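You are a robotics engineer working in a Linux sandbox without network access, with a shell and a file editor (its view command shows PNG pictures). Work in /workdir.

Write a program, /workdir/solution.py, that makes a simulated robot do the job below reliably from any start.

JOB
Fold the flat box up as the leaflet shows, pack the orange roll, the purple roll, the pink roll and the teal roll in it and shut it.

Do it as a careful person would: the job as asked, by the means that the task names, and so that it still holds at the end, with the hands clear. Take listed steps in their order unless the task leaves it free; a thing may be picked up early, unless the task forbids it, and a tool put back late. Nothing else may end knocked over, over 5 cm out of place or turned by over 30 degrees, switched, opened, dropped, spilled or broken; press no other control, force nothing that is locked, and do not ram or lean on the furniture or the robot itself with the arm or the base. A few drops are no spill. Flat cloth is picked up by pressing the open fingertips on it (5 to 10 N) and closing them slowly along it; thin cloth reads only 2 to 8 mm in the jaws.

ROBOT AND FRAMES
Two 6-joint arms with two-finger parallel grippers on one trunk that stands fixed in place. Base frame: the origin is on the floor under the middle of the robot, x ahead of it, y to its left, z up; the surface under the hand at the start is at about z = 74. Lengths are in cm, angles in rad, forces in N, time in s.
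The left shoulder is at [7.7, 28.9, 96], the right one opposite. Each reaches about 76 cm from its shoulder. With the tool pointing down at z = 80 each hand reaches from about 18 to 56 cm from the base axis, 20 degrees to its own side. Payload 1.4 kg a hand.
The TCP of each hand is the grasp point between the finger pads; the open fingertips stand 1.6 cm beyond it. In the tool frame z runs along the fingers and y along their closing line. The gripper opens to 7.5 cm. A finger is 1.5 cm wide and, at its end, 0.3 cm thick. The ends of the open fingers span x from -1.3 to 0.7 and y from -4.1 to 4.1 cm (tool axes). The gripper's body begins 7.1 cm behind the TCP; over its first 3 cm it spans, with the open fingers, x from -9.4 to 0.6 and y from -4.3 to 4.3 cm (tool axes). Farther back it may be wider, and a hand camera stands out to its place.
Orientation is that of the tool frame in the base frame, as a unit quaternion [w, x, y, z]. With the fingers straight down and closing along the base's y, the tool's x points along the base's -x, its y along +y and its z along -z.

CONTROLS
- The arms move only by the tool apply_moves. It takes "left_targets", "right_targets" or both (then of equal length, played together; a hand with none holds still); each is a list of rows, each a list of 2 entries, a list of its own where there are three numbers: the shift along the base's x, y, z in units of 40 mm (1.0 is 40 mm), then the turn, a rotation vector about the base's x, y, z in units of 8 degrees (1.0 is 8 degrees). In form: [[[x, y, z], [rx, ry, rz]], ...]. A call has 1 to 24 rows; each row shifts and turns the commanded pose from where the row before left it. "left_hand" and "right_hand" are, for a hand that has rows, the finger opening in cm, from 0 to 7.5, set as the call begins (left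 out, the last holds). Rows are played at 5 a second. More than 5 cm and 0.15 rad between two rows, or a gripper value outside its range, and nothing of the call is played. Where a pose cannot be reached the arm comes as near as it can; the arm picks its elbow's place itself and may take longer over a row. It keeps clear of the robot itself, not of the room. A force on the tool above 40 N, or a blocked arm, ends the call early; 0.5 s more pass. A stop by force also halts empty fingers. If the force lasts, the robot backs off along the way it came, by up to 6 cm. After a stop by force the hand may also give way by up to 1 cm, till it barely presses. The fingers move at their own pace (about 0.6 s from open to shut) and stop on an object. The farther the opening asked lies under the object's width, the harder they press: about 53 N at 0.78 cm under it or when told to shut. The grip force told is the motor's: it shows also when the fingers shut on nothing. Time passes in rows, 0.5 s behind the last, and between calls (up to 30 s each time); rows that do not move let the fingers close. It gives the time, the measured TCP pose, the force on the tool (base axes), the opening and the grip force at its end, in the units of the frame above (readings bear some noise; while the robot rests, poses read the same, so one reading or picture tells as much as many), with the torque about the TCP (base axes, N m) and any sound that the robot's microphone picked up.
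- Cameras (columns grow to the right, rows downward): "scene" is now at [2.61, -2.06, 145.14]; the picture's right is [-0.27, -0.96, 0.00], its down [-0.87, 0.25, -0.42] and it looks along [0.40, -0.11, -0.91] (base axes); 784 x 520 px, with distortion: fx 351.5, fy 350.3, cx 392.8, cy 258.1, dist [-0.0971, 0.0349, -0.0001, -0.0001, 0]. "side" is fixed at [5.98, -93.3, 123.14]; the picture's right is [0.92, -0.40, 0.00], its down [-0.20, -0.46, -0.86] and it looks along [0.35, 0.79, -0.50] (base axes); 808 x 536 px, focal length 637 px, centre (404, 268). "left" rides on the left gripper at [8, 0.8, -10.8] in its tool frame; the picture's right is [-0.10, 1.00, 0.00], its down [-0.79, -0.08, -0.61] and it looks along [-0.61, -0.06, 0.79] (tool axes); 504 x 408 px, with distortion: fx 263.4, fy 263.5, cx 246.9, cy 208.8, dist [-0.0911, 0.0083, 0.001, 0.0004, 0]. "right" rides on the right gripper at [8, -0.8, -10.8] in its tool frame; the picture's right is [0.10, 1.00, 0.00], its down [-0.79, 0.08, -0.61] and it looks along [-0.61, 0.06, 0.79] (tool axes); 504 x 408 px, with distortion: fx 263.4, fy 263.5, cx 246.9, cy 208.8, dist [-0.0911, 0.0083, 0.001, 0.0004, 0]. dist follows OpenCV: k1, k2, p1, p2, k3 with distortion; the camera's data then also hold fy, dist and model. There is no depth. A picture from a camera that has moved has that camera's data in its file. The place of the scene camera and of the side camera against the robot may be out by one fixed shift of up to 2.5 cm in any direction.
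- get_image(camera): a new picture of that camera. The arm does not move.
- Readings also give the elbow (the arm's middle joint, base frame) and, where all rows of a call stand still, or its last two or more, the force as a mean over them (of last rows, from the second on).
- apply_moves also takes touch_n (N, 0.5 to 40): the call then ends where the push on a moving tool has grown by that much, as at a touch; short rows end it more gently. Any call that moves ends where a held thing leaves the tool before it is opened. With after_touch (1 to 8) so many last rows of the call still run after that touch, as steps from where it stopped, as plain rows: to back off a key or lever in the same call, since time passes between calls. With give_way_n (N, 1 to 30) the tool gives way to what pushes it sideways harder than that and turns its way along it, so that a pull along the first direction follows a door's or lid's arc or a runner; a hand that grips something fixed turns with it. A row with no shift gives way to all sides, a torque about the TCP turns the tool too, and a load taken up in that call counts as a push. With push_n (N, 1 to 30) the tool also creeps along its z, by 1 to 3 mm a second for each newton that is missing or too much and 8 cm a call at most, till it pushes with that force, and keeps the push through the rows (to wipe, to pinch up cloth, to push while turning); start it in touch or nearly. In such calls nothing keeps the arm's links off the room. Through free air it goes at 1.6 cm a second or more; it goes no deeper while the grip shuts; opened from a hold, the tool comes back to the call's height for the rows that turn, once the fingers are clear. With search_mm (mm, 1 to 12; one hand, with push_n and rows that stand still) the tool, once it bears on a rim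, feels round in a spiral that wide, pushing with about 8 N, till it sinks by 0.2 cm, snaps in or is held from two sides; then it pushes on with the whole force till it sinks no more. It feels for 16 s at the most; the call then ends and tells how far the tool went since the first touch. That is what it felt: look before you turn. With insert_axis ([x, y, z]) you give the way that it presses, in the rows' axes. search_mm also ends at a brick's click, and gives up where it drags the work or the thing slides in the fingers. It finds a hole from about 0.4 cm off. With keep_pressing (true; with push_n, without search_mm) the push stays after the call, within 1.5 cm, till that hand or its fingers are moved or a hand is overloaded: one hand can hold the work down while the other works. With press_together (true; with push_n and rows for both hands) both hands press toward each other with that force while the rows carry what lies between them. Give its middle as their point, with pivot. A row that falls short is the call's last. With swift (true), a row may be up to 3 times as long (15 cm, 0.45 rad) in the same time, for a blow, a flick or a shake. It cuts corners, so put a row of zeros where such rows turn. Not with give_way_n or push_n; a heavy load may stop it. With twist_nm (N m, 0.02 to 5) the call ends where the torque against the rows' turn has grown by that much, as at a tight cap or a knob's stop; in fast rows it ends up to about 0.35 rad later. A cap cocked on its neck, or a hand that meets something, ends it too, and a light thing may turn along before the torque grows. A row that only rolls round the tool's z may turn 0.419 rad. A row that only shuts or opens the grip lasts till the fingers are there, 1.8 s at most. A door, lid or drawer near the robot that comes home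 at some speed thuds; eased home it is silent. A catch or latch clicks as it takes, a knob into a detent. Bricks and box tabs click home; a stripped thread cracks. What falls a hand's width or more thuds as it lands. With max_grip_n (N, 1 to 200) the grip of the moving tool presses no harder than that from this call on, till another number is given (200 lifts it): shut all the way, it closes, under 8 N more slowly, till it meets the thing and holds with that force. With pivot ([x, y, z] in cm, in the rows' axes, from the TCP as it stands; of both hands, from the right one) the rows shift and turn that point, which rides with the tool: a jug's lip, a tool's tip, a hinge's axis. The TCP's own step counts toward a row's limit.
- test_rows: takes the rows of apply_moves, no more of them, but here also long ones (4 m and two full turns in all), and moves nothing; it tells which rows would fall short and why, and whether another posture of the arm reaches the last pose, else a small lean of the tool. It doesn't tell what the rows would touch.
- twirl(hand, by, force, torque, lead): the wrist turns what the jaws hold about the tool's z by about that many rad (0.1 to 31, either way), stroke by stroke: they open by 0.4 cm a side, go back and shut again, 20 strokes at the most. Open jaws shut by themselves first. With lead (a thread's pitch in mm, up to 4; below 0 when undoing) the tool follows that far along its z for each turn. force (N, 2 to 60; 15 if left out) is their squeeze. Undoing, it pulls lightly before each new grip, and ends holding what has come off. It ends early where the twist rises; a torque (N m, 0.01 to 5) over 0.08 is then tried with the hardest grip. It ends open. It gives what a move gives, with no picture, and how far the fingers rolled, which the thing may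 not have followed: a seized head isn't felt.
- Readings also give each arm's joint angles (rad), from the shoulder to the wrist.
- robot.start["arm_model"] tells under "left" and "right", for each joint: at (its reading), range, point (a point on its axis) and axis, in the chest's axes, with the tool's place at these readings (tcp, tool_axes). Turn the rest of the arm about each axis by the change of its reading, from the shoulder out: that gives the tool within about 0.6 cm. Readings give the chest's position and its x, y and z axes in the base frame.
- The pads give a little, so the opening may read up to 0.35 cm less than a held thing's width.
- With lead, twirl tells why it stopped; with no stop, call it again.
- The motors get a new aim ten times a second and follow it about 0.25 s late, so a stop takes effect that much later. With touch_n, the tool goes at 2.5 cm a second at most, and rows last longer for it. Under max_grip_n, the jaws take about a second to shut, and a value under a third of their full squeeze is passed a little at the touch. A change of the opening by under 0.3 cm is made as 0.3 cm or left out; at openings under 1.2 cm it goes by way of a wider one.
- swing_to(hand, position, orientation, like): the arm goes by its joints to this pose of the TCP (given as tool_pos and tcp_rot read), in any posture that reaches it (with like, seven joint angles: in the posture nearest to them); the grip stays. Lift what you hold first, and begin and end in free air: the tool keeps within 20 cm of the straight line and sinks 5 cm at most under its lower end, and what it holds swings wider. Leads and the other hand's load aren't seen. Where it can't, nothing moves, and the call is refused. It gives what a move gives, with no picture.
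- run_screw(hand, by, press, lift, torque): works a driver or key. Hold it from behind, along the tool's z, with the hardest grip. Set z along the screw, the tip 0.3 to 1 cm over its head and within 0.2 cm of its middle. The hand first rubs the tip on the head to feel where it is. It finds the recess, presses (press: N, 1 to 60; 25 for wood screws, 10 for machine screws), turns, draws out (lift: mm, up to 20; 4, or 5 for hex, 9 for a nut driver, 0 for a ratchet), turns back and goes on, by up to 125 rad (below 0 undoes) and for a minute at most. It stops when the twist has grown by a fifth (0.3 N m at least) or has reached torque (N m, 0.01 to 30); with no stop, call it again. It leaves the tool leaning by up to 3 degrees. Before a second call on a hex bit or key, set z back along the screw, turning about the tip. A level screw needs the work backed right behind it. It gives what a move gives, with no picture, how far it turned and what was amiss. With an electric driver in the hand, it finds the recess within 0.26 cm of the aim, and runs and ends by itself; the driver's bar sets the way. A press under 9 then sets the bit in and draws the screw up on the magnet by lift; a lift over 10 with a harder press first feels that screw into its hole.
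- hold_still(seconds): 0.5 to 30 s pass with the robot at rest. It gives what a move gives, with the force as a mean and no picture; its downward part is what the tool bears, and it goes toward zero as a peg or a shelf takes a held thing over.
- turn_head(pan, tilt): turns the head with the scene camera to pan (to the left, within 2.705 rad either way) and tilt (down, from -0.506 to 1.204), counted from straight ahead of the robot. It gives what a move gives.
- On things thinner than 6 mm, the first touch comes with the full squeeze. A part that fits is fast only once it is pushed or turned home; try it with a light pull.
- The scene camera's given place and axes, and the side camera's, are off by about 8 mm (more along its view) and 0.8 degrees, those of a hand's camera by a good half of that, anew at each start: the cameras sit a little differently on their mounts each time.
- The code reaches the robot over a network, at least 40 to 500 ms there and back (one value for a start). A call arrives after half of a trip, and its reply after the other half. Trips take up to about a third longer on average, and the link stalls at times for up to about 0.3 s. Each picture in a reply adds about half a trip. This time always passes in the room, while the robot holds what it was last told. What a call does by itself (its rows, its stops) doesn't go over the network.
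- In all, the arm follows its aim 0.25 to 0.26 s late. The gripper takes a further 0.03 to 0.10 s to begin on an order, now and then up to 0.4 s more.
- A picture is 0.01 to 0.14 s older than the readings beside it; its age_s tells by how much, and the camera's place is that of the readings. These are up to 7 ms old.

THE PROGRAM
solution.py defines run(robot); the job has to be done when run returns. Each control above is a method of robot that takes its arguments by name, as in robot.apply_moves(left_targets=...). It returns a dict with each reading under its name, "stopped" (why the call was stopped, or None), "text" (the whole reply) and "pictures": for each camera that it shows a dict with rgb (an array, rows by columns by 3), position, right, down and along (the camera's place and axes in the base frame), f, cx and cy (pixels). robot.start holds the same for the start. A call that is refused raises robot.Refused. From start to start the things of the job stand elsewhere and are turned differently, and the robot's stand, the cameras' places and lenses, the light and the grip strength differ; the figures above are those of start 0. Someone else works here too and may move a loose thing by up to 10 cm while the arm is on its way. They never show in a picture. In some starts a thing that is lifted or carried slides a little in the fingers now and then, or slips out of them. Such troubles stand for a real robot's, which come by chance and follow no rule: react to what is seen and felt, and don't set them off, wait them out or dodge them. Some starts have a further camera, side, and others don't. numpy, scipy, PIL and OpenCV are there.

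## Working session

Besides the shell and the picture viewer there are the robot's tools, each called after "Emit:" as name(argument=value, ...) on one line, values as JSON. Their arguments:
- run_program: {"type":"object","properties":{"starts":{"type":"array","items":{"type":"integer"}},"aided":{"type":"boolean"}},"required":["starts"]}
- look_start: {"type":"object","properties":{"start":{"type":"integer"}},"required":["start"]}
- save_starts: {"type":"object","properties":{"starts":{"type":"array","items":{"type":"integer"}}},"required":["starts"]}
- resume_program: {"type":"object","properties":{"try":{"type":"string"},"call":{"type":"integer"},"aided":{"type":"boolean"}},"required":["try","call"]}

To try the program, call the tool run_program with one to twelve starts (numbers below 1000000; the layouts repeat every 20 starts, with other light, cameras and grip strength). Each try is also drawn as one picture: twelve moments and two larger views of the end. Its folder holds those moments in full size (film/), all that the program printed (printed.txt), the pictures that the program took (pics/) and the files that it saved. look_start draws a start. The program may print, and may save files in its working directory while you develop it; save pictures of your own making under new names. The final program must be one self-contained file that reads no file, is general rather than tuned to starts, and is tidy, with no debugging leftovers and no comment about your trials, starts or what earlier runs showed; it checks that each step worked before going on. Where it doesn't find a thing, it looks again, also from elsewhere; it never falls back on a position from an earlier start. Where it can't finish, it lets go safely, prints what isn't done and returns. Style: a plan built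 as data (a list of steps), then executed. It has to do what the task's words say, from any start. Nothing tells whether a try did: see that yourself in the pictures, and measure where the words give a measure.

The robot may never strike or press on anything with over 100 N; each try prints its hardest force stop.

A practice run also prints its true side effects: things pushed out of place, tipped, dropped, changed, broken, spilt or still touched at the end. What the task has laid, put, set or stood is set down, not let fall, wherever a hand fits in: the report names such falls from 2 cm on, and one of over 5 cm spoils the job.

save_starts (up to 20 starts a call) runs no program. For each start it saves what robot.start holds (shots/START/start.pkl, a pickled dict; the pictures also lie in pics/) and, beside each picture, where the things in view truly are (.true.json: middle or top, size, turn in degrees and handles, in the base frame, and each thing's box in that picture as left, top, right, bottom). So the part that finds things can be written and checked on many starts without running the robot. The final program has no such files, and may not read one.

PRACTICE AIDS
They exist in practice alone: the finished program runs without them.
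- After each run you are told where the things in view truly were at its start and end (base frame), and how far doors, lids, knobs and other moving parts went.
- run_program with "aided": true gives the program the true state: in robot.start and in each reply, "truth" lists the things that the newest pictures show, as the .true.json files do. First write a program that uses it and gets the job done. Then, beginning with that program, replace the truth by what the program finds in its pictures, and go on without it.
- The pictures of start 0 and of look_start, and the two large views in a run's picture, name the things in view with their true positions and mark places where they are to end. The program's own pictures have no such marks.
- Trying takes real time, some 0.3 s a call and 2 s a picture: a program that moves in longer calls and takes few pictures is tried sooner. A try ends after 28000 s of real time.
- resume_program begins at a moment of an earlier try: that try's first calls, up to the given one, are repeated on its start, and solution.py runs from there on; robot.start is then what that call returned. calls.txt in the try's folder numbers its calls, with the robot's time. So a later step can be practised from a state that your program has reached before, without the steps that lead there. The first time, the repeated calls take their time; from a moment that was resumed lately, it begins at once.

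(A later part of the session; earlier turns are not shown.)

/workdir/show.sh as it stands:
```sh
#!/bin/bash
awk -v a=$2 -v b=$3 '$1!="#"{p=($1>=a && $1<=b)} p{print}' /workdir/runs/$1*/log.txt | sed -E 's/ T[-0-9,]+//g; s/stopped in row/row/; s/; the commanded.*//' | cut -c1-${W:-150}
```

```bash
cd /workdir; sed -n 1,200p src/a_geom.py
```

```text
import contextlib
import copy
import itertools

import cv2
import numpy as np
from scipy.spatial.transform import Rotation

# ---------------------------------------------------------------- geometry
# Lengths are in cm. Hinge angles and leans are in degrees, joint angles in radians.

TABLE = 74.0
X, Y, UP = np.eye(3)
HANDS = ("left", "right")


class Failed(Exception):
    """A step did not work."""


def vec(*values):
    return np.array(values, float)


def unit(v):
    return v / (np.linalg.norm(v, axis=-1, keepdims=True) + 1e-12)


def sin(degrees):
    return np.sin(np.radians(degrees))


def cos(degrees):
    return np.cos(np.radians(degrees))


def turn(axis, degrees):
    return cv2.Rodrigues(np.asarray(axis, float) * np.radians(degrees))[0]


def rotation_vector(R):
    return Rotation.from_matrix(R).as_rotvec()


def about(k, radians):
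    """Rotations about base axis k, for an array of angles."""
    i, j = (k + 1) % 3, (k + 2) % 3
    R = np.zeros(np.shape(radians) + (3, 3))
    R[..., k, k] = 1
    R[..., i, i] = R[..., j, j] = np.cos(radians)
    R[..., j, i] = np.sin(radians)
    R[..., i, j] = -R[..., j, i]
    return R


def between(a, b, t):
    """The pose a share t of the way from pose a to pose b."""
    return a[0] + (b[0] - a[0]) * t, cv2.Rodrigues(rotation_vector(b[1] @ a[1].T) * t)[0] @ a[1]


# ---------------------------------------------------------------- the arms' shape

SHOULDER, UPPER_ARM, FOREARM, WRIST = vec(2, 0, 0), vec(0, 0, 26.4), vec(24.5, 0, 6), vec(7.4, 0, 0)
WRIST_TO_TCP = vec(4.4, 0, 16.63)
TOOL_AT_ZERO = np.array([[0, 0, 1.0], [0, 1, 0], [-1, 0, 0]])
LOWEST = vec(-2.58, -1.536, -1.536, -1.536, -1.536, -2.059)
HIGHEST = vec(2.58, 2.059, 1.483, 1.536, 1.536, 2.059)
STRETCHED = vec(0, 0, .52, 0, 0, 0)     # plans keep this far from the lowest angles, where the elbow is straight
TIP = 1.8
WIDE = 7.4

# Balls (x, y, z, radius; tool axes) that cover a finger, counted from its pad, and the rest of the hand.
FINGER_BALLS = np.array([(x, y, z, r) for xs, y, z, r in (
    ((0,), .2, 1.0, .8), ((-.3, -1.6), .3, -.3, 1.0), ((-.4, -2.1, -3.5), .5, -2.0, 1.25),
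    ((-.6, -3, -5.2), .9, -3.9, 1.5), ((-.7, -3.2, -5.7, -8), 1.2, -5.9, 1.7)) for x in xs])
HAND_BALLS = np.array([(x, y, -8.3, 2.4) for x in (-1.4, -4.4, -7.4) for y in (-2.4, 2.4)]
                      + [(-4.4, 0, z, 3.3) for z in (-10.5, -13.5, -16.5)]
                      + [(1, 0, -12.3, 1.5), (3.5, 0, -12.3, 1.5), (6, 0, -12.3, 1.5), (8.6, 0, -12.1, 2.4)])
LINK_RADII = vec(4.2, 4.2, 4.2, 4.2, 4.2, 4.2, 4.2, 4.2, 4.6, 5.4, 4.4)
UPPER_BALLS = slice(2 * len(FINGER_BALLS), 2 * len(FINGER_BALLS) + 4)


class Linkage:
    """Kinematics of one arm. Joints are counted from the pose with the upper arm up and the hand ahead."""

    def __init__(self, base):
        self.base = base

    def frames(self, q):
        """Joint places, joint axes and the tool's pose."""
        yaw = about(2, q[..., 0])
        upper, fore, pitch = (yaw @ about(1, q[..., 1:n].sum(-1)) for n in (2, 3, 4))
        R = pitch @ about(2, q[..., 4]) @ about(0, q[..., 5]) @ TOOL_AT_ZERO
        shoulder = self.base + yaw @ SHOULDER
        elbow = shoulder + upper @ UPPER_ARM
        bend = elbow + fore @ FOREARM
        wrist = bend + pitch @ WRIST
        places = np.stack([self.base + 0 * wrist, shoulder, elbow, bend, wrist, wrist], -2)
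        axes = np.stack([yaw[..., 2], yaw[..., 1], yaw[..., 1], yaw[..., 1], pitch[..., 2], R[..., 2]], -2)
        return places, axes, wrist + R @ WRIST_TO_TCP, R

    def pose(self, q):
        return self.frames(q)[2:]

    def jacobian(self, q, point=None):
        places, axes, p, _ = self.frames(q)
        return np.vstack([np.cross(axes, (p if point is None else point) - places).T, axes.T])

    def joints(self, p, R):
        """The joints for a pose; beyond its length the arm is stretched toward it."""
        w = p - R @ WRIST_TO_TCP - self.base
        yaw = np.arctan2(w[..., 1], w[..., 0])
        M = about(2, -yaw) @ R @ TOOL_AT_ZERO.T
        pitch = np.arctan2(-M[..., 2, 0], M[..., 0, 0])
        out = np.hypot(w[..., 0], w[..., 1]) - SHOULDER[0] - WRIST[0] * np.cos(pitch)
        up = w[..., 2] + WRIST[0] * np.sin(pitch)
        a, b = UPPER_ARM[2], np.linalg.norm(FOREARM)
        c = (out ** 2 + up ** 2 - a * a - b * b) / (2 * a * b)
        bend = np.arccos(np.clip(c, -1, .99))
        shoulder = np.arctan2(out, up) - np.arctan2(b * np.sin(bend), a + b * np.cos(bend))
        elbow = bend - np.arctan2(FOREARM[0], FOREARM[2])
        return np.stack([yaw, shoulder, elbow, pitch - shoulder - elbow,
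                         np.arcsin(np.clip(M[..., 1, 0], -1, 1)), np.arctan2(-M[..., 1, 2], M[..., 1, 1])], -1)

    def balls(self, q, opening):
        """Centres and radii of balls that cover the arm: the fingers first, the camera last."""
        places, axes, p, R = self.frames(q)
        shoulder, elbow, bend, wrist = (places[..., k, :] for k in (1, 2, 3, 4))
        crook = elbow + about(2, q[..., 0]) @ about(1, q[..., 1] + q[..., 2]) @ vec(3, 0, 5.5)
        links = [shoulder + (elbow - shoulder) * t for t in (0, .25, .5, .75, 1)]
        links += [crook + (bend - crook) * t for t in (0, .25, .5, .75, 1)] + [wrist + 6.8 * axes[..., 4, :]]
        finger = FINGER_BALLS + [0, opening / 2, 0, 0]
        hand = np.vstack([finger, finger * [1, -1, 1, 1], HAND_BALLS])
        on_hand = p[..., None, :] + hand[:, :3] @ np.swapaxes(R, -1, -2)
        n = 2 * len(finger)
        centres = np.concatenate([on_hand[..., :n, :], np.stack(links, -2), on_hand[..., n:, :]], -2)
        return centres, np.r_[hand[:n, 3], LINK_RADII, hand[n:, 3]]


# ---------------------------------------------------------------- the box's shape
# Box axes: the origin is in the middle of the base, on the table; y points to the front wall,
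# x to the side that is called far.

HALF = 0.15


def mirrored(outline):
    return [(-x, y) for x, y in outline[::-1]]


SIDE = [(8.15, -8.3), (12.07, -8.3), (12.07, 8.3), (8.15, 8.3)]
FRONT_EAR = [(8.38, 8.3), (11.9, 8.3), (11.9, 11.45), (10.95, 13.3), (8.38, 13.3)]
BACK_EAR = [(8.38, -12.9), (10.95, -12.9), (11.9, -11.1), (11.9, -8.3), (8.38, -8.3)]
WING = [(7.7, -28.25), (10.8, -27.05), (10.8, -16.5), (10.3, -15.4), (9.4, -14.3), (8.5, -13.6), (7.7, -13.25)]
SLOTS = [[(x, 7.85), (x + 3.6, 7.85), (x + 3.6, 8.2), (x, 8.2)] for x in (-6.3, 2.7)]

# Each panel on the flat blank: its parent, the middle of its crease, the way it points from there,
# its outline (counter-clockwise) and which sides of that outline are cut edges.
PANELS = {
    "base": (None, None, None, [(-8.15, -8.66), (8.15, -8.66), (8.15, 8.67), (-8.15, 8.67)], ()),
    "far side": ("base", (8.15, 0), X, SIDE, (1,)),
    "near side": ("base", (-8.15, 0), -X, mirrored(SIDE), (1,)),
    "far front ear": ("far side", (10.15, 8.3), Y, FRONT_EAR, (1, 2, 3, 4)),
    "near front ear": ("near side", (-10.15, 8.3), Y, mirrored(FRONT_EAR), (0, 1, 2, 4)),
    "far back ear": ("far side", (10.15, -8.3), -Y, BACK_EAR, (0, 1, 2, 4)),
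    "near back ear": ("near side", (-10.15, -8.3), -Y, mirrored(BACK_EAR), (1, 2, 3, 4)),
    "front wall": ("base", (0, 8.67), Y, [(-8.2, 8.67), (8.2, 8.67), (8.2, 12.56), (-8.2, 12.56)], (1, 3)),
    "wall top": ("front wall", (0, 12.56), Y, [(-7.85, 12.56), (7.85, 12.56), (7.85, 13.24), (-7.85, 13.24)], (1, 3)),
    "inner wall": ("wall top", (0, 13.24), Y, [(-7.85, 13.24), (7.85, 13.24), (7.55, 16.95), (-7.55, 16.95)], (1, 2, 3)),
    "back wall": ("base", (0, -8.66), -Y, [(-8.15, -12.58), (8.15, -12.58), (8.15, -8.66), (-8.15, -8.66)], (1, 3)),
    "lid": ("back wall", (0, -12.58), -Y, [(-7.7, -28.85), (7.7, -28.85), (7.7, -12.58), (-7.7, -12.58)], ()),
    "far wing": ("lid", (7.7, -21.5), X, WING, (0, 1, 2, 3, 4, 5)),
    "near wing": ("lid", (-7.7, -21.5), -X, mirrored(WING), (0, 1, 2, 3, 4, 5)),
    "flap": ("lid", (0, -28.85), -Y, [(-6.05, -31.95), (6.05, -31.95), (7.2, -28.85), (-7.2, -28.85)], (0, 1, 3)),
}
NAMES = list(PANELS)


def family(name):
    """A panel and all that hang on it."""
    return [name] + [n for child in NAMES if PANELS[child][0] == name for n in family(child)]


def panel_planes():
    """Each panel as the planes (normal, offset) round it, its two faces first, and which of them are cut."""
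    planes, cut = np.zeros((len(NAMES), 9, 4)), np.zeros((len(NAMES), 9), bool)
    planes[:] = (0, 0, 1, HALF)
    planes[:, 1] = (0, 0, -1, HALF)
    for k, name in enumerate(NAMES):
        outline = np.array(PANELS[name][3])
        along = unit(np.roll(outline, -1, 0) - outline)
        normal = np.c_[along[:, 1], -along[:, 0]]
        planes[k, 2:2 + len(outline)] = np.c_[normal, np.zeros(len(outline)), (normal * outline).sum(1)]
        cut[k, [2 + i for i in PANELS[name][4]]] = True
    return planes, cut


def edge_points(step=0.4):
    """Points on both rims of all edges but the tabs', with their tangents and their panels' numbers."""
    edges = [(k, PANELS[n][3], i) for k, n in enumerate(NAMES) for i in range(len(PANELS[n][3]))]
```

```bash
cd /workdir; W=170 ./show.sh 112_start23 1106 1172 | grep -v "^# [0-9]* [0-9]* -\?[0-9.]* " | awk 'NR<12 || NR>24'
```

```text
1106 land:852 L2 e0.0,0.0,0.0 r0,0,0 F0,0,1 o0.0g46 | 
1107 land:852 L2 e0.0,0.0,0.1 r0,0,0 F-2,0,1 o0.0g46 | 
1108 land:852 L2 e0.0,0.0,0.4 r0,0,0 F-1,0,3 o0.0g46 | 
1109 land:852 L2 e0.0,-0.1,0.6 r-1,0,0 F0,1,4 o0.0g46 | 
1110 land:852 L2 e0.0,-0.2,1.0 r-1,0,0 F-1,1,3 o0.0g46 | 
1111 brace:1414 L3 e0.1,-0.1,-0.1 r0,0,0 F4,0,3 o0.0g46 | 
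1112 brace:1414 L3 e-0.2,0.0,-0.2 r0,0,0 F2,1,6 o0.0g46 | 
1113 brace:1414 L3 e0.0,-0.1,-0.1 r0,0,0 F4,1,9 o0.0g46 d7/0.22/0.15 | 
1114 travel:921 R16 e-0.2,-0.1,-0.3 r0,1,0 F-4,1,-2 o7.4g0 | 
# look right 195/200 0.4,-0.1,0.0 0.0,-0.1,-0.3 [808]
1116 travel:921 R9 e-0.3,-0.1,-0.2 r0,0,0 F-4,3,0 o7.4g0 | 
1130 lower_lid:2017 R3 e-0.2,0.4,-0.1 r1,0,0 F0,0,3 o7.4g1 | lid47
1131 lower_lid:2017 R3 e-0.3,0.7,-0.1 r1,1,1 F0,1,4 o7.4g0 | lid54
1132 lower_lid:2017 R3 e-0.4,-0.3,-0.7 r-1,1,0 F-1,-2,3 o7.4g0 | lid64
1133 lower_lid:2019 R5 e-0.5,0.4,-0.4 r1,1,0 F0,-3,3 o7.4g0 | lid63
1134 lower_lid:2021 R4 e-0.5,-0.1,-0.5 r0,1,0 F1,-3,3 o7.4g1 | 
1135 lower_lid:2024 L4 e-0.2,0.3,-0.2 r0,1,1 F0,0,-1 o0.0g46 | 
1136 lower_lid:2026 L6 e0.3,-0.1,-0.2 r0,-1,1 F4,-1,-2 o0.0g46 |  B41.9,-11.7,-2.0
1137 travel:921 L24 e0.5,3.2,6.8 r-3,-1,3 F-5,4,-1 o4.5g0 d9/0.10/0.17 | 
1138 travel:921 L7 e-0.3,-0.1,-0.3 r0,1,0 F0,0,1 o4.5g0 | 
# look left 189/222 -0.4,0.0,0.0 -0.1,-0.1,0.9 [728]
# 1139 tuck (10, -1) nbe90/91 bw91/90 lid64/62 flap48/49 B42,-12,-2 d0.6,0.7,0.2
1140 tuck_flap:2033 L4 e-0.1,0.1,-0.1 r0,1,0 F-4,4,-2 o4.5g0 | lid64
1141 go:2045 L5 e0.0,0.0,0.3 r0,0,0 F1,0,2 o4.5g0 R5 e-0.5,0.1,-0.5 r0,1,0 F0,-2,1 o7.4g0 | lid67
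1142 go:2045 L5 e0.3,0.0,0.0 r0,-1,0 F5,-3,1 o4.5g1 R5 e-0.5,0.1,-0.5 r0,1,0 F0,-2,0 o7.4g1 | bw90 lid71 flap61
1143 go:2045 L5 e0.2,0.4,-0.1 r1,0,0 F4,-2,0 o4.5g2 R5 e-0.4,0.0,-0.6 r0,1,0 F2,-3,0 o7.4g1 | fbe89 bw86 lid76 flap68
1144 go:2045 L5 e0.2,0.1,0.0 r0,0,0 F5,-1,0 o4.5g1 R5 e-0.4,0.0,-0.6 r0,1,0 F0,-3,1 o7.4g1 | nbe89 bw84 lid77 flap73
1145 go:2045 L5 e-0.2,0.9,-0.2 r2,1,0 F-1,5,2 o4.5g2 R5 e-0.4,0.0,-0.6 r0,1,0 F1,-4,2 o7.4g1 | flap85
1146 go:2045 L5 e-0.1,0.2,-0.1 r0,0,0 F-1,5,2 o4.6g2 R5 e-0.4,0.0,-0.7 r0,1,0 F1,-4,1 o7.4g2 | flap102
1147 go:2045 L5 e0.3,-0.2,0.0 r0,-1,0 F4,1,1 o4.6g2 R5 e-0.4,0.0,-0.6 r0,1,0 F2,-4,2 o7.4g1 | bw85 lid83 flap112
1148 go:2045 L5 e0.3,-0.3,-0.3 r0,-1,0 F5,-1,0 o4.6g2 R5 e-0.4,0.0,-0.6 r0,1,0 F1,-3,2 o7.4g0 | lid87 flap114
1149 go:2045 L5 e-0.1,-0.2,0.5 r-2,1,0 F-4,10,4 o4.6g7 R5 e-0.4,-0.1,-0.7 r0,1,0 F1,-5,2 o7.5g2 | lid86 flap112 B42.1,-11.7,-3.0,0.3
1150 go:2045 L5 e0.7,-0.5,0.5 r0,-1,0 F5,1,1 o4.6g2 R5 e-0.4,-0.1,-0.7 r-1,1,0 F0,-5,1 o7.5g2 | lid83 nwg91 flap119 B42.1,-11.7,-2.0
1151 go:2045 L5 e0.7,-0.7,0.1 r-2,-1,-1 F-4,9,-1 o4.6g2 R5 e-0.4,-0.1,-0.7 r0,1,0 F1,-5,1 o7.4g2 | bw84 lid74 fwg89 flap130 B42.6,-11.8,-6.0
1152 go:2045 L5 e1.1,-1.4,1.0 r-3,-2,0 F4,-2,1 o4.5g2 R5 e-0.4,0.0,-0.6 r0,1,0 F1,-2,2 o7.4g0 | lid76 flap128 B42.4,-11.8,-5.0
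1153 go:2045 L5 e1.1,-1.3,1.1 r-3,-2,0 F4,0,2 o4.5g2 R5 e-0.4,0.0,-0.7 r0,1,0 F1,-3,1 o7.4g0 | bw85 lid80 flap130
1154 go:2045 L5 e0.5,-1.3,2.1 r-5,0,0 F-4,10,8 o4.6g7 R5 e-0.3,-0.2,-0.7 r-1,1,0 F1,-4,2 o7.5g1 |  B42.5,-11.8,-5.0,0.6
1155 go:2045 L5 e1.1,-1.3,0.9 r-2,-2,0 F5,-1,1 o4.5g1 R5 e-0.4,-0.2,-0.7 r-1,1,0 F0,-3,1 o7.4g0 | lid78 flap129 B42.4,-11.9,-4.0
1156 go:2045 L5 e0.4,-0.7,0.3 r-3,0,-1 F-5,9,0 o4.5g4 R5 e-0.4,-0.1,-0.5 r1,1,0 F0,-5,3 o7.4g1 | bw84 lid71 flap134 B42.5,-11.8,-5.0
1157 go:2045 L5 e1.1,-1.1,1.1 r-3,-2,0 F5,-2,1 o4.5g4 R5 e-0.4,-0.1,-0.5 r0,1,0 F1,-2,0 o7.4g0 | lid77
1158 go:2045 L5 e1.2,-1.0,1.3 r-3,-2,0 F5,-1,3 o4.5g4 R5 e-0.4,0.0,-0.5 r0,1,0 F1,-1,0 o7.4g0 | bw85 lid79
1159 go:2045 L5 e0.5,-1.2,2.4 r-5,1,-1 F-5,9,10 o4.6g9 R5 e-0.3,-0.3,-0.7 r0,1,-1 F1,-4,1 o7.4g1 | flap132 B42.5,-11.8,-5.0,0.8
# STOP 1160 row 5 (left hand): the held thing left the tool
1160 go:2045 L5 e0.8,-0.9,0.9 r-2,-2,0 F0,1,0 o4.5g4 R5 e-0.4,-0.2,-0.6 r0,1,0 F-1,0,0 o7.4g0 | lid77 B42.4,-11.9,-4.0
1161 go:2045 L2 e1.1,-1.1,0.9 r-2,-2,0 F4,-1,4 o4.5g4 R2 e-0.3,-0.2,-0.5 r0,1,0 F-1,-2,-3 o7.4g1 | 
# STOP 1162 row 4 (left hand): the held thing left the tool
1162 go:2045 L5 e0.7,-0.4,0.5 r-4,-1,0 F-1,0,2 o4.5g2 R5 e-0.3,-0.2,-0.5 r0,1,0 F-1,-2,1 o7.4g0 | bw84 lid73
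1163 go:2045 L3 e0.4,-0.2,0.7 r-1,0,0 F-4,7,3 o4.5g3 R3 e-0.2,-0.3,-0.3 r-1,1,0 F1,-3,-3 o7.4g1 | lid72
1164 go:2045 L5 e1.0,-0.5,1.0 r-2,-2,0 F4,-1,3 o4.5g4 R5 e-0.2,-0.2,-0.3 r-1,1,0 F0,-2,-4 o7.4g1 | bw84 lid77
1165 go:2045 L5 e1.1,-0.4,1.1 r-2,-2,1 F4,1,5 o4.5g5 R5 e-0.2,-0.2,-0.3 r-1,1,0 F0,-3,-4 o7.5g2 | lid80 flap131
1166 go:2045 L5 e0.5,-0.7,2.2 r-4,1,0 F-5,11,11 o4.6g11 R5 e-0.1,-0.5,-0.5 r-2,0,0 F1,-5,-2 o7.5g2 | flap130 B42.6,-12.1,-5.0,1.0
1167 go:2045 L5 e1.0,-0.5,0.8 r-1,-2,0 F3,-1,2 o4.5g7 R5 e-0.1,-0.4,-0.4 r-1,1,0 F1,-3,-3 o7.4g1 | lid79 B42.4,-12.1,-4.0
# STOP 1168 row 3 (left hand): the held thing left the tool
1168 go:2045 L5 e0.8,-2.6,-0.5 r-8,-1,0 F0,1,0 o4.5g2 R5 e-0.1,0.1,-0.1 r0,1,0 F0,0,0 o7.4g0 | bw84 lid71 flap121 B42.5,-10.5,-4.0
1169 go:2045 L4 e0.1,-0.3,0.3 r-1,0,0 F-3,5,0 o4.5g2 R4 e0.2,0.0,0.0 r0,0,0 F3,1,-1 o7.4g0 | bw82 lid69 flap118 B42.3,-8.2,-3.0
1170 rise:856 L7 e-0.3,0.4,-0.1 r1,0,0 F-7,5,-2 o4.5g0 | fbe88 bw73 lid63 flap78
1171 travel:921 L4 e0.0,-0.2,0.2 r0,0,0 F1,0,2 o4.5g0 | 
# look left 129/211 -0.5,-2.9,0.0 -0.1,-0.2,1.5 [639, 641]
# 1172 tuck (10, -1) bw73/90 lid63/46 flap78/87 B42,-8,-3 d0.7,1.5,0.7
```

```bash
cd /workdir; for s in 27 34 22 24 30 33 39 23 32 28; do echo "## $s"; awk '/^# == 20/{p=1} p' runs/112_start$s/log.txt | grep -E "land:|brace:|lower_lid:(2019|2021|2024|2026)| tuck " | head -24 | sed -E 's/ T[-0-9,]+//g; s/ r[-0-9,]+//; s/ o[0-9.]+g[0-9]+//' | awk '/land:/{l=$0; next} /brace:/{b=$0; next} {if(l){print l; print b; l=""}; print; if(/ tuck /) exit}' | grep -v "2024\|2026" | cut -c1-120; done
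```

```text
## 27
1506 land:852 L2 e-1.0,-0.6,1.0 F-3,3,4 | 
1511 brace:1414 L1 e-2.3,1.8,-3.8 F0,2,9 | 
1531 lower_lid:2019 R5 e-0.1,0.4,0.1 F0,-3,2 | 
1532 lower_lid:2021 R4 e-0.1,0.4,0.0 F-1,-2,2 | lid51
# 1537 tuck (10, -1) bw91/90 lid55/54 flap49/54 B40,-10,-2 d0.4,0.4,0.6
## 34
1122 land:852 L2 e-0.4,-0.4,0.9 F-3,3,4 |  B40.4,-12.5,-1.0
1125 brace:1414 L3 e-0.2,-0.3,0.0 F2,0,10 d7/0.23/0.15 | 
1145 lower_lid:2019 R5 e-0.5,0.6,-0.3 F0,-2,2 | 
1146 lower_lid:2021 R4 e-0.5,0.6,-0.3 F0,-1,1 | lid58
# 1151 tuck (10, -1) bw91/90 lid61/60 flap49/51 B40,-12,-1 d0.1,0.7,1.0
## 22
1491 land:852 L2 e-0.7,-0.4,1.0 F-3,3,6 |  B41.7,-12.6,2.0
1496 brace:1414 L1 e-1.7,2.2,-4.0 F2,2,10 | 
1516 lower_lid:2019 R5 e-0.7,0.6,-0.2 F-1,-3,3 | lid50
1517 lower_lid:2021 R4 e-0.7,0.7,-0.2 F0,-1,1 | lid55
# 1522 tuck (10, -1) bw91/90 lid61/59 B42,-12,3 d1.2,0.5,0.4
## 24
1158 land:852 L2 e-0.4,-0.2,0.8 F-2,3,7 | 
1163 brace:1414 L1 e-1.7,1.8,-3.4 F1,2,10 | 
1183 lower_lid:2019 R5 e0.0,0.4,-0.2 F-1,-2,2 | 
1184 lower_lid:2021 R4 e0.0,0.4,-0.2 F1,-2,2 | lid53
# 1189 tuck (10, -1) fbe90/89 bw91/90 lid57/55 B40,-11,-3 d0.1,0.2,-0.8
## 30
1244 land:852 L2 e-0.1,-0.3,1.1 F-2,3,4 | 
1247 brace:1414 L3 e-0.2,-0.1,-0.2 F3,0,9 d6/0.21/0.14 | 
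1267 lower_lid:2019 R5 e-0.4,0.3,-0.6 F1,-2,3 | 
1268 lower_lid:2021 R4 e-0.4,0.2,-0.5 F1,-2,2 | lid56
# 1273 tuck (10, -1) fbe90/89 bw91/90 lid62/61 B39,-12,-2 d-0.7,0.0,-0.6
## 33
1165 land:852 L2 e-0.5,-0.3,1.0 F-4,2,5 | 
1167 brace:1414 L3 e-0.1,-0.3,0.2 F4,-1,8 | 
1187 lower_lid:2019 R5 e-0.2,0.2,-0.4 F0,-3,2 | 
1188 lower_lid:2021 R4 e-0.1,-0.3,-0.4 F1,-5,4 | 
# 1193 tuck (20, -1) fbe90/89 bw91/90 lid61/63 flap50/52 B38,-17,-11 d-0.3,-0.1,-0.1
## 39
1492 land:852 L2 e-0.5,-0.4,1.0 F-3,3,5 | 
1494 brace:1414 L3 e-0.3,-0.2,0.0 F3,1,9 |  B40.9,-13.4,-2.0
1514 lower_lid:2019 R5 e-0.1,0.3,-0.3 F0,-2,2 | lid50
1515 lower_lid:2021 R4 e0.0,0.1,-0.3 F2,-3,1 | lid53
## 23
1110 land:852 L2 e0.0,-0.2,1.0 F-1,1,3 | 
1113 brace:1414 L3 e0.0,-0.1,-0.1 F4,1,9 d7/0.22/0.15 | 
1133 lower_lid:2019 R5 e-0.5,0.4,-0.4 F0,-3,3 | lid63
1134 lower_lid:2021 R4 e-0.5,-0.1,-0.5 F1,-3,3 | 
# 1139 tuck (10, -1) nbe90/91 bw91/90 lid64/62 flap48/49 B42,-12,-2 d0.6,0.7,0.2
## 32
1354 land:852 L2 e-0.1,-0.9,1.1 F-2,3,5 | 
1359 brace:1414 L1 e-2.2,1.4,-2.7 F2,-1,7 | 
1379 lower_lid:2019 R5 e-0.8,0.4,-0.4 F1,-2,2 | 
1380 lower_lid:2021 R4 e-0.9,0.3,-0.5 F2,-1,1 | lid59
# 1385 tuck (10, -1) bw91/90 lid62/58 flap50/65 B41,-10,5 d0.2,0.1,-1.0
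## 28
1457 land:852 L2 e-0.2,-0.7,1.2 F-2,2,4 |  B43.6,-13.4,8.0
1464 brace:1420 L2 e-0.3,-0.1,-0.2 F-1,0,7 | 
1484 lower_lid:2019 R5 e-0.8,0.0,-0.6 F1,-3,3 | 
1485 lower_lid:2021 R4 e-0.7,-0.5,-0.6 F1,-5,2 | 
# 1490 tuck (20, -1) bw91/90 lid66/63 B44,-13,8 d0.7,1.1,1.7
```

```bash
cd /workdir; W=170 ./show.sh 112_start35 1298 1326; W=170 ./show.sh 112_start31 1157 1164;  W=170 ./show.sh 112_start31 1210 1226; ls runs/112_start35/pics | grep png | sort -n | awk -F_ '$1>1290 && $1<1330' | tr '\n' ' '; echo;  ls runs/112_start31/pics | grep png | sort -n | awk -F_ '$1>1150 && $1<1232' | tr '\n' ' '
```

```text
1299 travel:921 R24 e11.5,10.3,-4.1 r16,-4,-2 F3,-1,2 o7.4g0 d17/0.35/0.52 | 
1300 travel:921 R11 e0.7,-0.8,1.1 r-2,-1,-1 F2,-1,1 o7.4g0 | 
1301 travel:921 L22 e-0.1,0.0,-0.2 r0,1,0 F-3,2,0 o7.4g0 | 
1303 carry:1838 L5 e-0.3,-0.1,-0.2 r0,1,0 F-4,2,1 o7.4g0 | 
1304 settle:842 L2 e0.2,-0.3,0.0 r-1,0,-1 F-1,-1,-1 o7.4g0 | 
1305 settle:842 L2 e0.4,-0.3,0.0 r-1,-1,0 F3,-1,0 o7.4g0 | 
1306 settle:842 L2 e0.5,-0.3,0.0 r-1,-1,0 F3,-3,-1 o7.4g0 | 
1307 settle:842 L2 e-0.1,0.1,0.0 r0,0,0 F3,-2,-1 o7.4g0 | 
1308 carry:1840 L7 e0.0,0.0,0.1 r0,0,0 F0,0,2 o7.4g0 | 
1309 carry:1841 L7 e-0.1,0.0,0.0 r0,0,0 F0,-2,4 o5.3g20 | 
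1310 rise:856 L5 e0.0,0.1,-0.3 r0,0,0 F-1,0,-1 o5.3g20 | 
1311 travel:921 L20 e0.2,-0.1,0.5 r0,0,0 F0,0,1 o5.3g20 | 
# askew [ 0.05 -0.08] False
# look left 143/184 -3.3,1.1,-0.2 0.0,0.1,0.7 [125, 354]
1313 set_down:1820 L11 e0.1,-0.3,-1.4 r0,0,0 F4,-3,-2 o5.3g20 | 
1314 settle:842 L2 e1.1,-0.9,2.3 r-3,-3,-1 F3,-2,-1 o5.3g20 | 
1315 settle:842 L2 e0.5,-0.4,1.9 r-1,-2,0 F0,0,1 o5.3g20 | 
1316 settle:842 L2 e-0.5,0.4,-0.3 r1,1,0 F-3,1,3 o5.3g20 | 
1317 settle:842 L2 e-0.5,0.4,-0.3 r1,1,0 F-2,1,2 o5.3g20 | 
1318 set_down:1822 L10 e-0.7,0.5,3.2 r0,1,0 F-2,2,13 o5.3g20 | 
1319 set_down:1823 L5 e-0.1,0.1,2.5 r-1,0,0 F-1,0,11 o6.4g0 | 
1320 rise:856 L6 e0.7,-0.2,2.9 r-2,-2,0 F-7,4,0 o6.4g0 |  B38.7,-10.4,-4.0
1321 carry:1858 L2 e0.1,0.3,2.0 r-1,-1,0 F-7,5,-2 o6.4g0 | 
# look left 88/184 -0.6,4.6,0.0 0.1,0.1,-1.1 [78, 220]
# FAILED the box is not seen where it should be
# 1322 failed B39,-10,-4 d-1.6,2.9,5.4
1323 travel:921 R3 e0.4,-0.6,0.8 r-2,0,-1 F1,-1,1 o7.4g0 | 
1324 travel:921 L24 e1.9,-0.7,0.5 r1,-1,-3 F2,0,2 o7.4g0 | 
1325 travel:921 L3 e0.4,0.2,0.4 r1,-1,0 F3,0,2 o7.4g0 | 
1326 find_things:2284 | 
# look scene 272/275 0.8,1.8,-0.1 -0.1,0.1,-2.2 [951, 451, 445, 501, 535, 464, 457, 452, 456, 944, 134, 136, 431, 534, 293, 293, 125, 129]
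1157 carry:1858 R2 e0.0,-0.1,0.0 r0,0,0 F0,0,-2 o6.4g0 | 
# look right 197/273 0.2,0.0,0.0 0.0,0.0,0.0 [806, 798]
# 1158 done 53s cpu 9 B39,-15,-13 d1.5,1.0,1.8
# == 16 pack the purple roll call 1158
# pack purple right -7 30 45
1159 travel:921 R17 e-0.9,0.0,-0.8 r-1,0,0 F0,0,1 o7.4g0 | 
# FAILED the purple roll is not where it was
# 1160 failed B39,-15,-13 d1.5,1.0,1.8
1161 travel:921 R24 e12.8,16.0,-4.9 r15,3,1 F4,0,0 o7.4g0 d22/0.32/0.62 | 
1162 travel:921 R15 e-0.8,0.0,-0.2 r-1,-1,0 F3,0,2 o7.4g0 | 
1163 travel:921 L3 e-0.3,-0.1,-0.2 r0,0,0 F0,1,0 o7.4g0 | 
1164 find_things:2284 | 
# look scene 267/275 0.2,-0.4,-0.2 0.0,0.0,0.2 [1161, 543, 535, 550, 544, 500, 492, 510, 504, 1162, 543, 535, 598, 592, 500, 492, 505, 505]
# pack purple right -14 90 45
1211 travel:921 L24 e0.3,0.1,0.5 r0,-1,-1 F2,1,2 o7.4g0 | 
1212 travel:921 L2 e0.2,0.1,0.5 r0,-1,0 F1,2,2 o7.4g0 | 
1213 travel:921 R24 e7.8,-23.2,10.0 r2,1,-4 F-5,-2,-2 o7.4g0 d28/0.09/0.53 | 
1214 travel:921 R14 e-1.0,-0.1,-0.4 r-1,0,0 F-4,-6,1 o7.4g0 | 
1216 carry:1838 R4 e-0.7,-0.2,-0.5 r-1,0,0 F0,0,2 o7.4g0 | 
1217 settle:842 R2 e-0.2,0.2,-0.1 r0,-1,0 F0,-1,0 o7.4g0 | 
1218 settle:842 R2 e0.2,0.7,0.0 r1,-1,0 F3,4,-1 o7.4g0 | 
1219 settle:842 R2 e0.5,0.3,0.0 r1,-1,0 F2,4,-1 o7.4g0 | 
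1220 settle:842 R2 e0.4,0.2,0.1 r1,-1,0 F3,5,-1 o7.4g0 | 
1221 carry:1840 R7 e-0.5,-0.5,-0.4 r-1,1,0 F-2,0,4 o7.4g0 | 
1222 carry:1841 R7 e-0.2,-0.3,-0.4 r0,1,0 F-1,0,4 o2.2g16 | 
# FAILED the fingers missed the teal roll
# 1222 failed B39,-15,-13 d0.6,1.7,1.6
1223 clear_hands:2259 R5 e-0.4,-0.5,-0.4 r-1,1,0 F-2,-3,3 o3.5g0 | 
1224 clear_hands:2262 R5 e-0.2,-0.4,-0.2 r0,1,0 F0,0,-1 o3.5g0 | 
1225 rise:856 R5 e-0.4,-0.6,-0.3 r0,1,0 F1,0,-1 o3.5g0 | 
1226 travel:921 R24 e14.7,13.6,-2.2 r9,4,3 F4,-1,2 o7.4g0 d21/0.22/0.59 | 
1304_right.png 1309_right.png 1316_right.png 1325_right.png 1327_right.png 
1180_right.png 1203_right.png 1208_right.png 1218_right.png 1226_right.png 1228_right.png 
```

```bash
cd /workdir; ls runs/112_start35/fit_13* runs/112_start35/fit_12[89]*| head; ls runs/112_start35/pics | grep png | sort -n | tail -42 | tr '\n' ' '; echo; ls runs/112_start31/pics | grep png | sort -n | tail -50 | tr '\n' ' '; cat mont.py; grep -n "get_image" runs/112_start31/calls.txt | tail -42 | head -20
```

```text
runs/112_start35/fit_1289.jpg
runs/112_start35/fit_1298.jpg
runs/112_start35/fit_1312.jpg
runs/112_start35/fit_1322.jpg
runs/112_start35/fit_1327.jpg
runs/112_start35/fit_1329.jpg
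runs/112_start35/fit_1331.jpg
runs/112_start35/fit_1333.jpg
runs/112_start35/fit_1337.jpg
runs/112_start35/fit_1339.jpg
1210_right.png 1230_right.png 1265_right.png 1272_scene.png 1282_right.png 1304_right.png 1309_right.png 1316_right.png 1325_right.png 1327_right.png 1333_right.png 1342_right.png 1346_right.png 1357_right.png 1366_right.png 1371_left.png 1381_left.png 1391_left.png 1396_scene.png 1398_scene.png 1400_scene.png 1402_scene.png 1406_scene.png 1408_scene.png 1410_scene.png 1412_scene.png 1416_scene.png 1418_scene.png 1420_scene.png 1422_scene.png 1426_scene.png 1428_scene.png 1430_scene.png 1432_scene.png 1436_scene.png 1438_scene.png 1440_scene.png 1442_scene.png 1446_scene.png 1448_scene.png 1450_scene.png 1452_scene.png 
974_right.png 996_right.png 1000_right.png 1027_right.png 1029_right.png 1049_right.png 1074_right.png 1095_right.png 1097_right.png 1126_right.png 1128_right.png 1148_right.png 1180_right.png 1203_right.png 1208_right.png 1218_right.png 1226_right.png 1228_right.png 1234_scene.png 1237_right.png 1247_right.png 1256_right.png 1260_left.png 1269_left.png 1280_left.png 1285_right.png 1300_scene.png 1302_scene.png 1304_scene.png 1306_scene.png 1310_scene.png 1312_scene.png 1314_scene.png 1316_scene.png 1320_scene.png 1322_scene.png 1324_scene.png 1326_scene.png 1330_scene.png 1332_scene.png 1334_scene.png 1336_scene.png 1340_scene.png 1342_scene.png 1344_scene.png 1346_scene.png 1350_scene.png 1352_scene.png 1354_scene.png 1356_scene.png import cv2,numpy as np,glob,sys
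# usage: mont.py glob [cols] [crop x0,y0,x1,y1|-] [scale] [idx list]
fs=sorted(glob.glob(sys.argv[1])); cols=int(sys.argv[2]) if len(sys.argv)>2 else 4
if len(sys.argv)>5: fs=eval('fs'+sys.argv[5]) if sys.argv[5][0]=='[' else [fs[int(i)] for i in sys.argv[5].split(',')]
ims=[]
for f in fs:
    im=cv2.imread(f)
    if len(sys.argv)>3 and sys.argv[3]!='-':
        x0,y0,x1,y1=map(int,sys.argv[3].split(','));im=im[y0:y1,x0:x1]
    s=float(sys.argv[4]) if len(sys.argv)>4 else 1
    im=cv2.resize(im,None,fx=s,fy=s,interpolation=cv2.INTER_CUBIC if s>=1 else cv2.INTER_AREA)
    cv2.putText(im,f.split('/')[-1][:-4],(3,14),0,.5,(0,255,255),1);ims.append(im)
H=max(i.shape[0] for i in ims);W=max(i.shape[1] for i in ims)
ims=[cv2.copyMakeBorder(i,0,H-i.shape[0],0,W-i.shape[1],0) for i in ims]
ims+=[ims[0]*0]*(-len(ims)%cols)
cv2.imwrite('v/m.png',np.vstack([np.hstack(ims[k:k+cols]) for k in range(0,len(ims),cols)]))
1031:1031 2161.6 s get_image
1059:1059 2205.4 s get_image
1061:1061 2220.5 s get_image
1081:1081 2254.6 s get_image
1112:1112 2315.5 s get_image
1135:1135 2357.8 s get_image
1140:1140 2377.7 s get_image
1150:1150 2397.3 s get_image
1158:1158 2413.8 s get_image
1160:1160 2423.1 s get_image
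1165:1165 2436.6 s get_image
1168:1168 2476.7 s get_image
1178:1178 2496.5 s get_image
1187:1187 2513.6 s get_image
1191:1191 2529.8 s get_image
1200:1200 2548.1 s get_image
1210:1210 2568.9 s get_image
1215:1215 2590.3 s get_image
1230:1230 2623.4 s get_image
1232:1232 2655.2 s get_image
```

```bash
cd /workdir; python3 - <<'E'
import cv2,numpy as np
fs=['112_start31/pics/1228_right.png','112_start31/pics/1237_right.png','112_start31/pics/1285_right.png','112_start35/fit_1312.jpg','112_start35/pics/1391_left.png']
ims=[cv2.resize(cv2.imread('runs/'+f),(504,408)) for f in fs]
a=cv2.imread('runs/112_start31/pics/1300_scene.png')[100:304,200:452]; ims.append(cv2.resize(a,(504,408),interpolation=cv2.INTER_CUBIC))
cv2.imwrite('v/m.png',np.vstack([np.hstack(ims[:3]),np.hstack(ims[3:])]))
E
```

```text
(no output)
```

View /workdir/v/m.png

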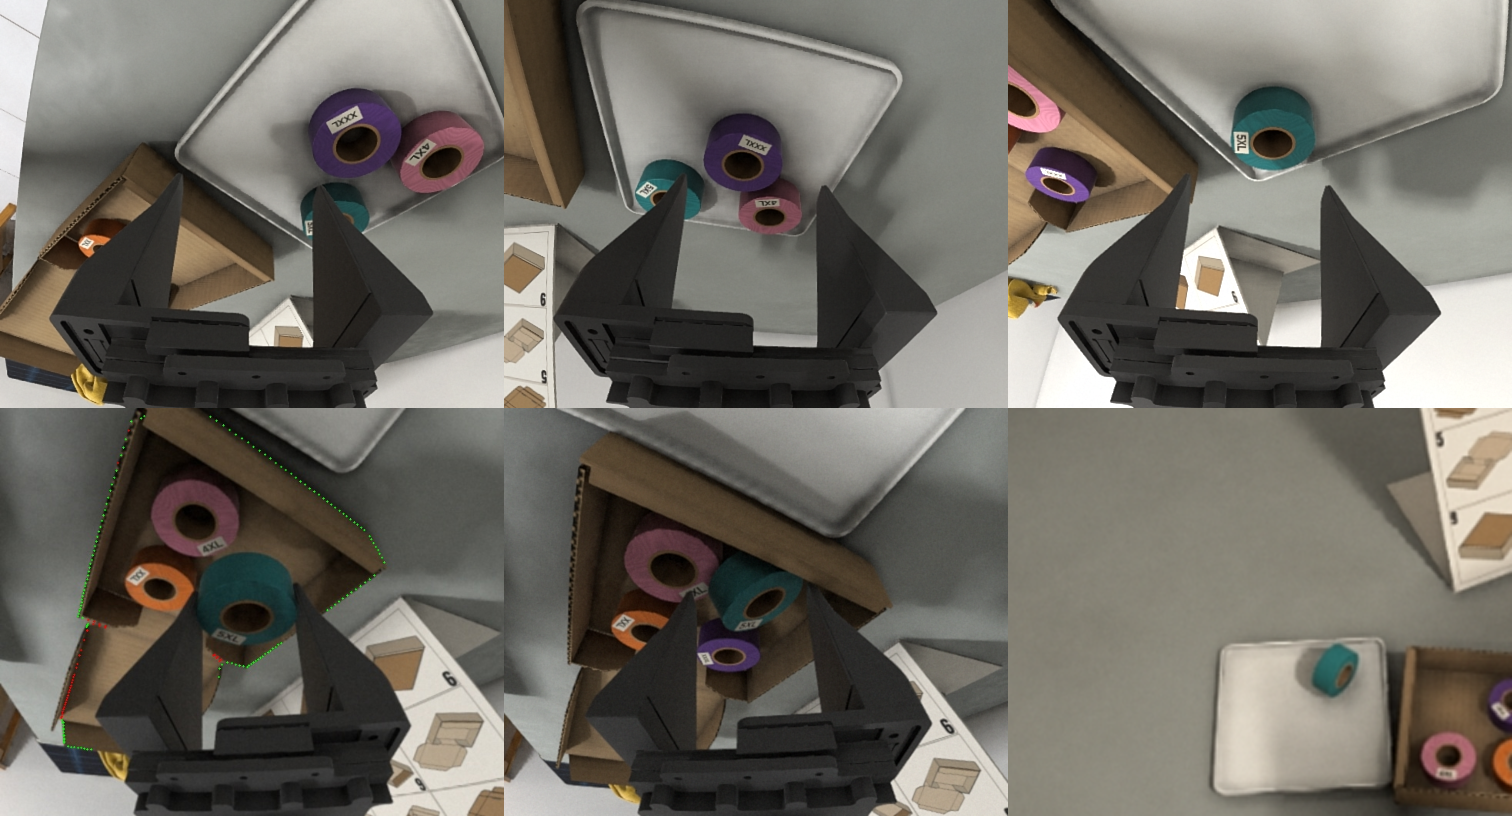

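```bash
cd /workdir; grep -B1 "^# look left" runs/112_start35/log.txt | grep -v "^--" | sed -E 's/ T[-0-9,]+//g' | cut -c1-100 | paste - - | cut -c1-200; grep -E "cal |done" runs/112_start35/notes.txt | sed 's/done.*B/B/' | cut -c1-60 | tr '\n' ';'; echo; grep -E "^(1310|1311|1313|1314|1315|1316) " runs/112_start35/calls.txt | cut -c1-200; cat t33.py | head -30
```

```text
20 travel:921 L7 e-0.8,0.0,-0.6 r1,1,0 F-6,3,-1 o7.5g0 | 	# look left 134/144 -1.8,-3.0,0.7 -3.2,-1.7,-1.7 [318, 350]
22 travel:921 L10 e-0.3,0.1,-0.2 r0,0,0 F-5,2,-1 o7.5g0 | 	# look left 155/164 -0.8,0.5,-0.6 -1.0,-0.4,-0.1 [452]
24 travel:921 L21 e-0.3,-0.1,-0.1 r0,0,0 F-6,1,0 o7.5g0 | 	# look left 267/286 0.1,0.2,-0.1 -0.1,0.1,-0.1 [547]
405 travel:921 L15 e-0.2,0.4,-0.3 r-1,-1,-1 F0,0,0 o5.5g0 | 	# look left 132/183 -3.5,2.3,0.0 -0.1,0.2,-4.3 [206, 372]
663 travel:921 L21 e-0.8,0.2,-0.3 r0,1,-1 F-4,1,1 o6.0g0 | 	# look left 135/184 -3.1,0.4,0.1 0.0,-0.1,0.9 [205, 214]
714 travel:921 L21 e-0.6,0.3,-0.4 r-1,0,-1 F-3,1,2 o7.4g0 | 	# look left 175/269 -0.1,0.1,0.0 0.3,-0.2,1.1 [185, 164, 185, 134, 185, 179, 186, 179, 159, 138, 169
716 travel:921 L6 e-0.3,0.7,-0.4 r-1,0,-1 F4,0,-1 o7.4g0 | 	# look left 146/206 -0.2,0.2,-0.1 0.1,0.1,0.2 [138, 93, 138, 112, 138, 131, 139, 131, 138, 108, 142,
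# askew [ 0.05 -0.08] False	# look left 143/184 -3.3,1.1,-0.2 0.0,0.1,0.7 [125, 354]
1321 carry:1858 L2 e0.1,0.3,2.0 r-1,-1,0 F-7,5,-2 o6.4g0 | 	# look left 88/184 -0.6,4.6,0.0 0.1,0.1,-1.1 [78, 220]
5 B35,-27,-36 d-0.6,-0.5,0.4;cal right [ 0.4  0.9 -0.6  4.  -1.2  0.3];17 B35,-27,-36 d1.5,1.6,-0.2;cal left [-0.3 -0.5  0.7 -5.4 -1.2  1.9];25 B35,-27,-36 d-1.4,0.2,0.6;30 B35,-27,-36 d1.3,0.0,0.7;163 B34,-26,-36 d1.7,0.5,0.6;304 B35,-27,-37 d2.2,0.5,0.6;356 B40,-19,-11 d1.6,0.6,1.3;391 B41,-20,-6 d2.8,-0.5,5.4;422 B40,-19,-5 d-2.2,1.7,2.4;448 B40,-19,-4 d2.0,0.8,1.3;715 B36,-20,-22 d-0.6,0.5,1.7;795 B36,-21,-22 d2.0,0.5,0.8;1012 B38,-13,-10 d1.8,0.7,0.1;1142 B40,-13,-7 d2.0,0.9,0.6;1237 B40,-12,-7 d2.0,0.8,0.6;1257 B40,-12,-7 d2.0,0.6,1.1;1274 B40,-12,-7 d2.0,0.5,0.9;1298 B40,-12,-7 d2.4,0.2,1.6;1383 B39,-10,-4 d2.2,0.8,1.1;
1310 2530.0 s apply_moves
1311 2534.8 s apply_moves
1313 2542.0 s apply_moves
1314 2543.3 s apply_moves
1315 2544.5 s apply_moves
1316 2545.6 s apply_moves
import os,sys,re,glob,pickle,json
os.environ['OMP_NUM_THREADS']='1'; os.environ['OPENBLAS_NUM_THREADS']='1'
import solution as S
from solution import *
def load(run,n):
    D=f'runs/{run}/'
    calls=[int(l.split()[0]) for l in open(D+'calls.txt') if 'get_image' in l]
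    pics=sorted([f for f in glob.glob(D+'pics/*.png') if not os.path.basename(f).startswith('000')],key=lambda f:int(os.path.basename(f).split('_')[0]))
    calls=calls[len(calls)-len(pics):]
    d,place,angles,true,fresh=pickle.load(open(D+f'look_{n:04d}.pkl','rb'))
    f=pics[calls.index(n)]; pic=json.load(open(f[:-3]+'json')); pic['rgb']=cv2.imread(f)[:,:,::-1]
    v=View(pic); v.eye,v.R=d['eye'],d['R']
    log=open(D+'log.txt').read().split('\n'); i=max(k for k,l in enumerate(log) if l[:1].isdigit() and int(l.split()[0])<n)
    l=next(l for l in log[i:] if l.startswith('# look')).split(); ch=np.r_[eval(l[4]),np.radians(eval(l[5]))]
    v=v.shifted(-ch)
    if 'card' in d: v.balls=d['balls']
    else: v.cover(*d['balls'])
    v.sort_pixels(); return v,Box(place,angles),true
def events(run,pat):
    step=None
    for l in open(f'runs/{run}/notes.txt'):
        if l.startswith('=='): step=int(l.split()[1])
        m=re.match(r'(\d+) '+pat,l)
        if m: yield step,int(m.group(1))
prior=np.diag(vec(.8,.8,.5,.012,.012,.02)**2)
def job(a):
    run,step,n,kind=a
    try: v,box,true=load(run,n)
    except Exception as e: return f'{run} {n} ERR {e!r}'
    out=f'{run[-7:]} {n} {kind}'
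```

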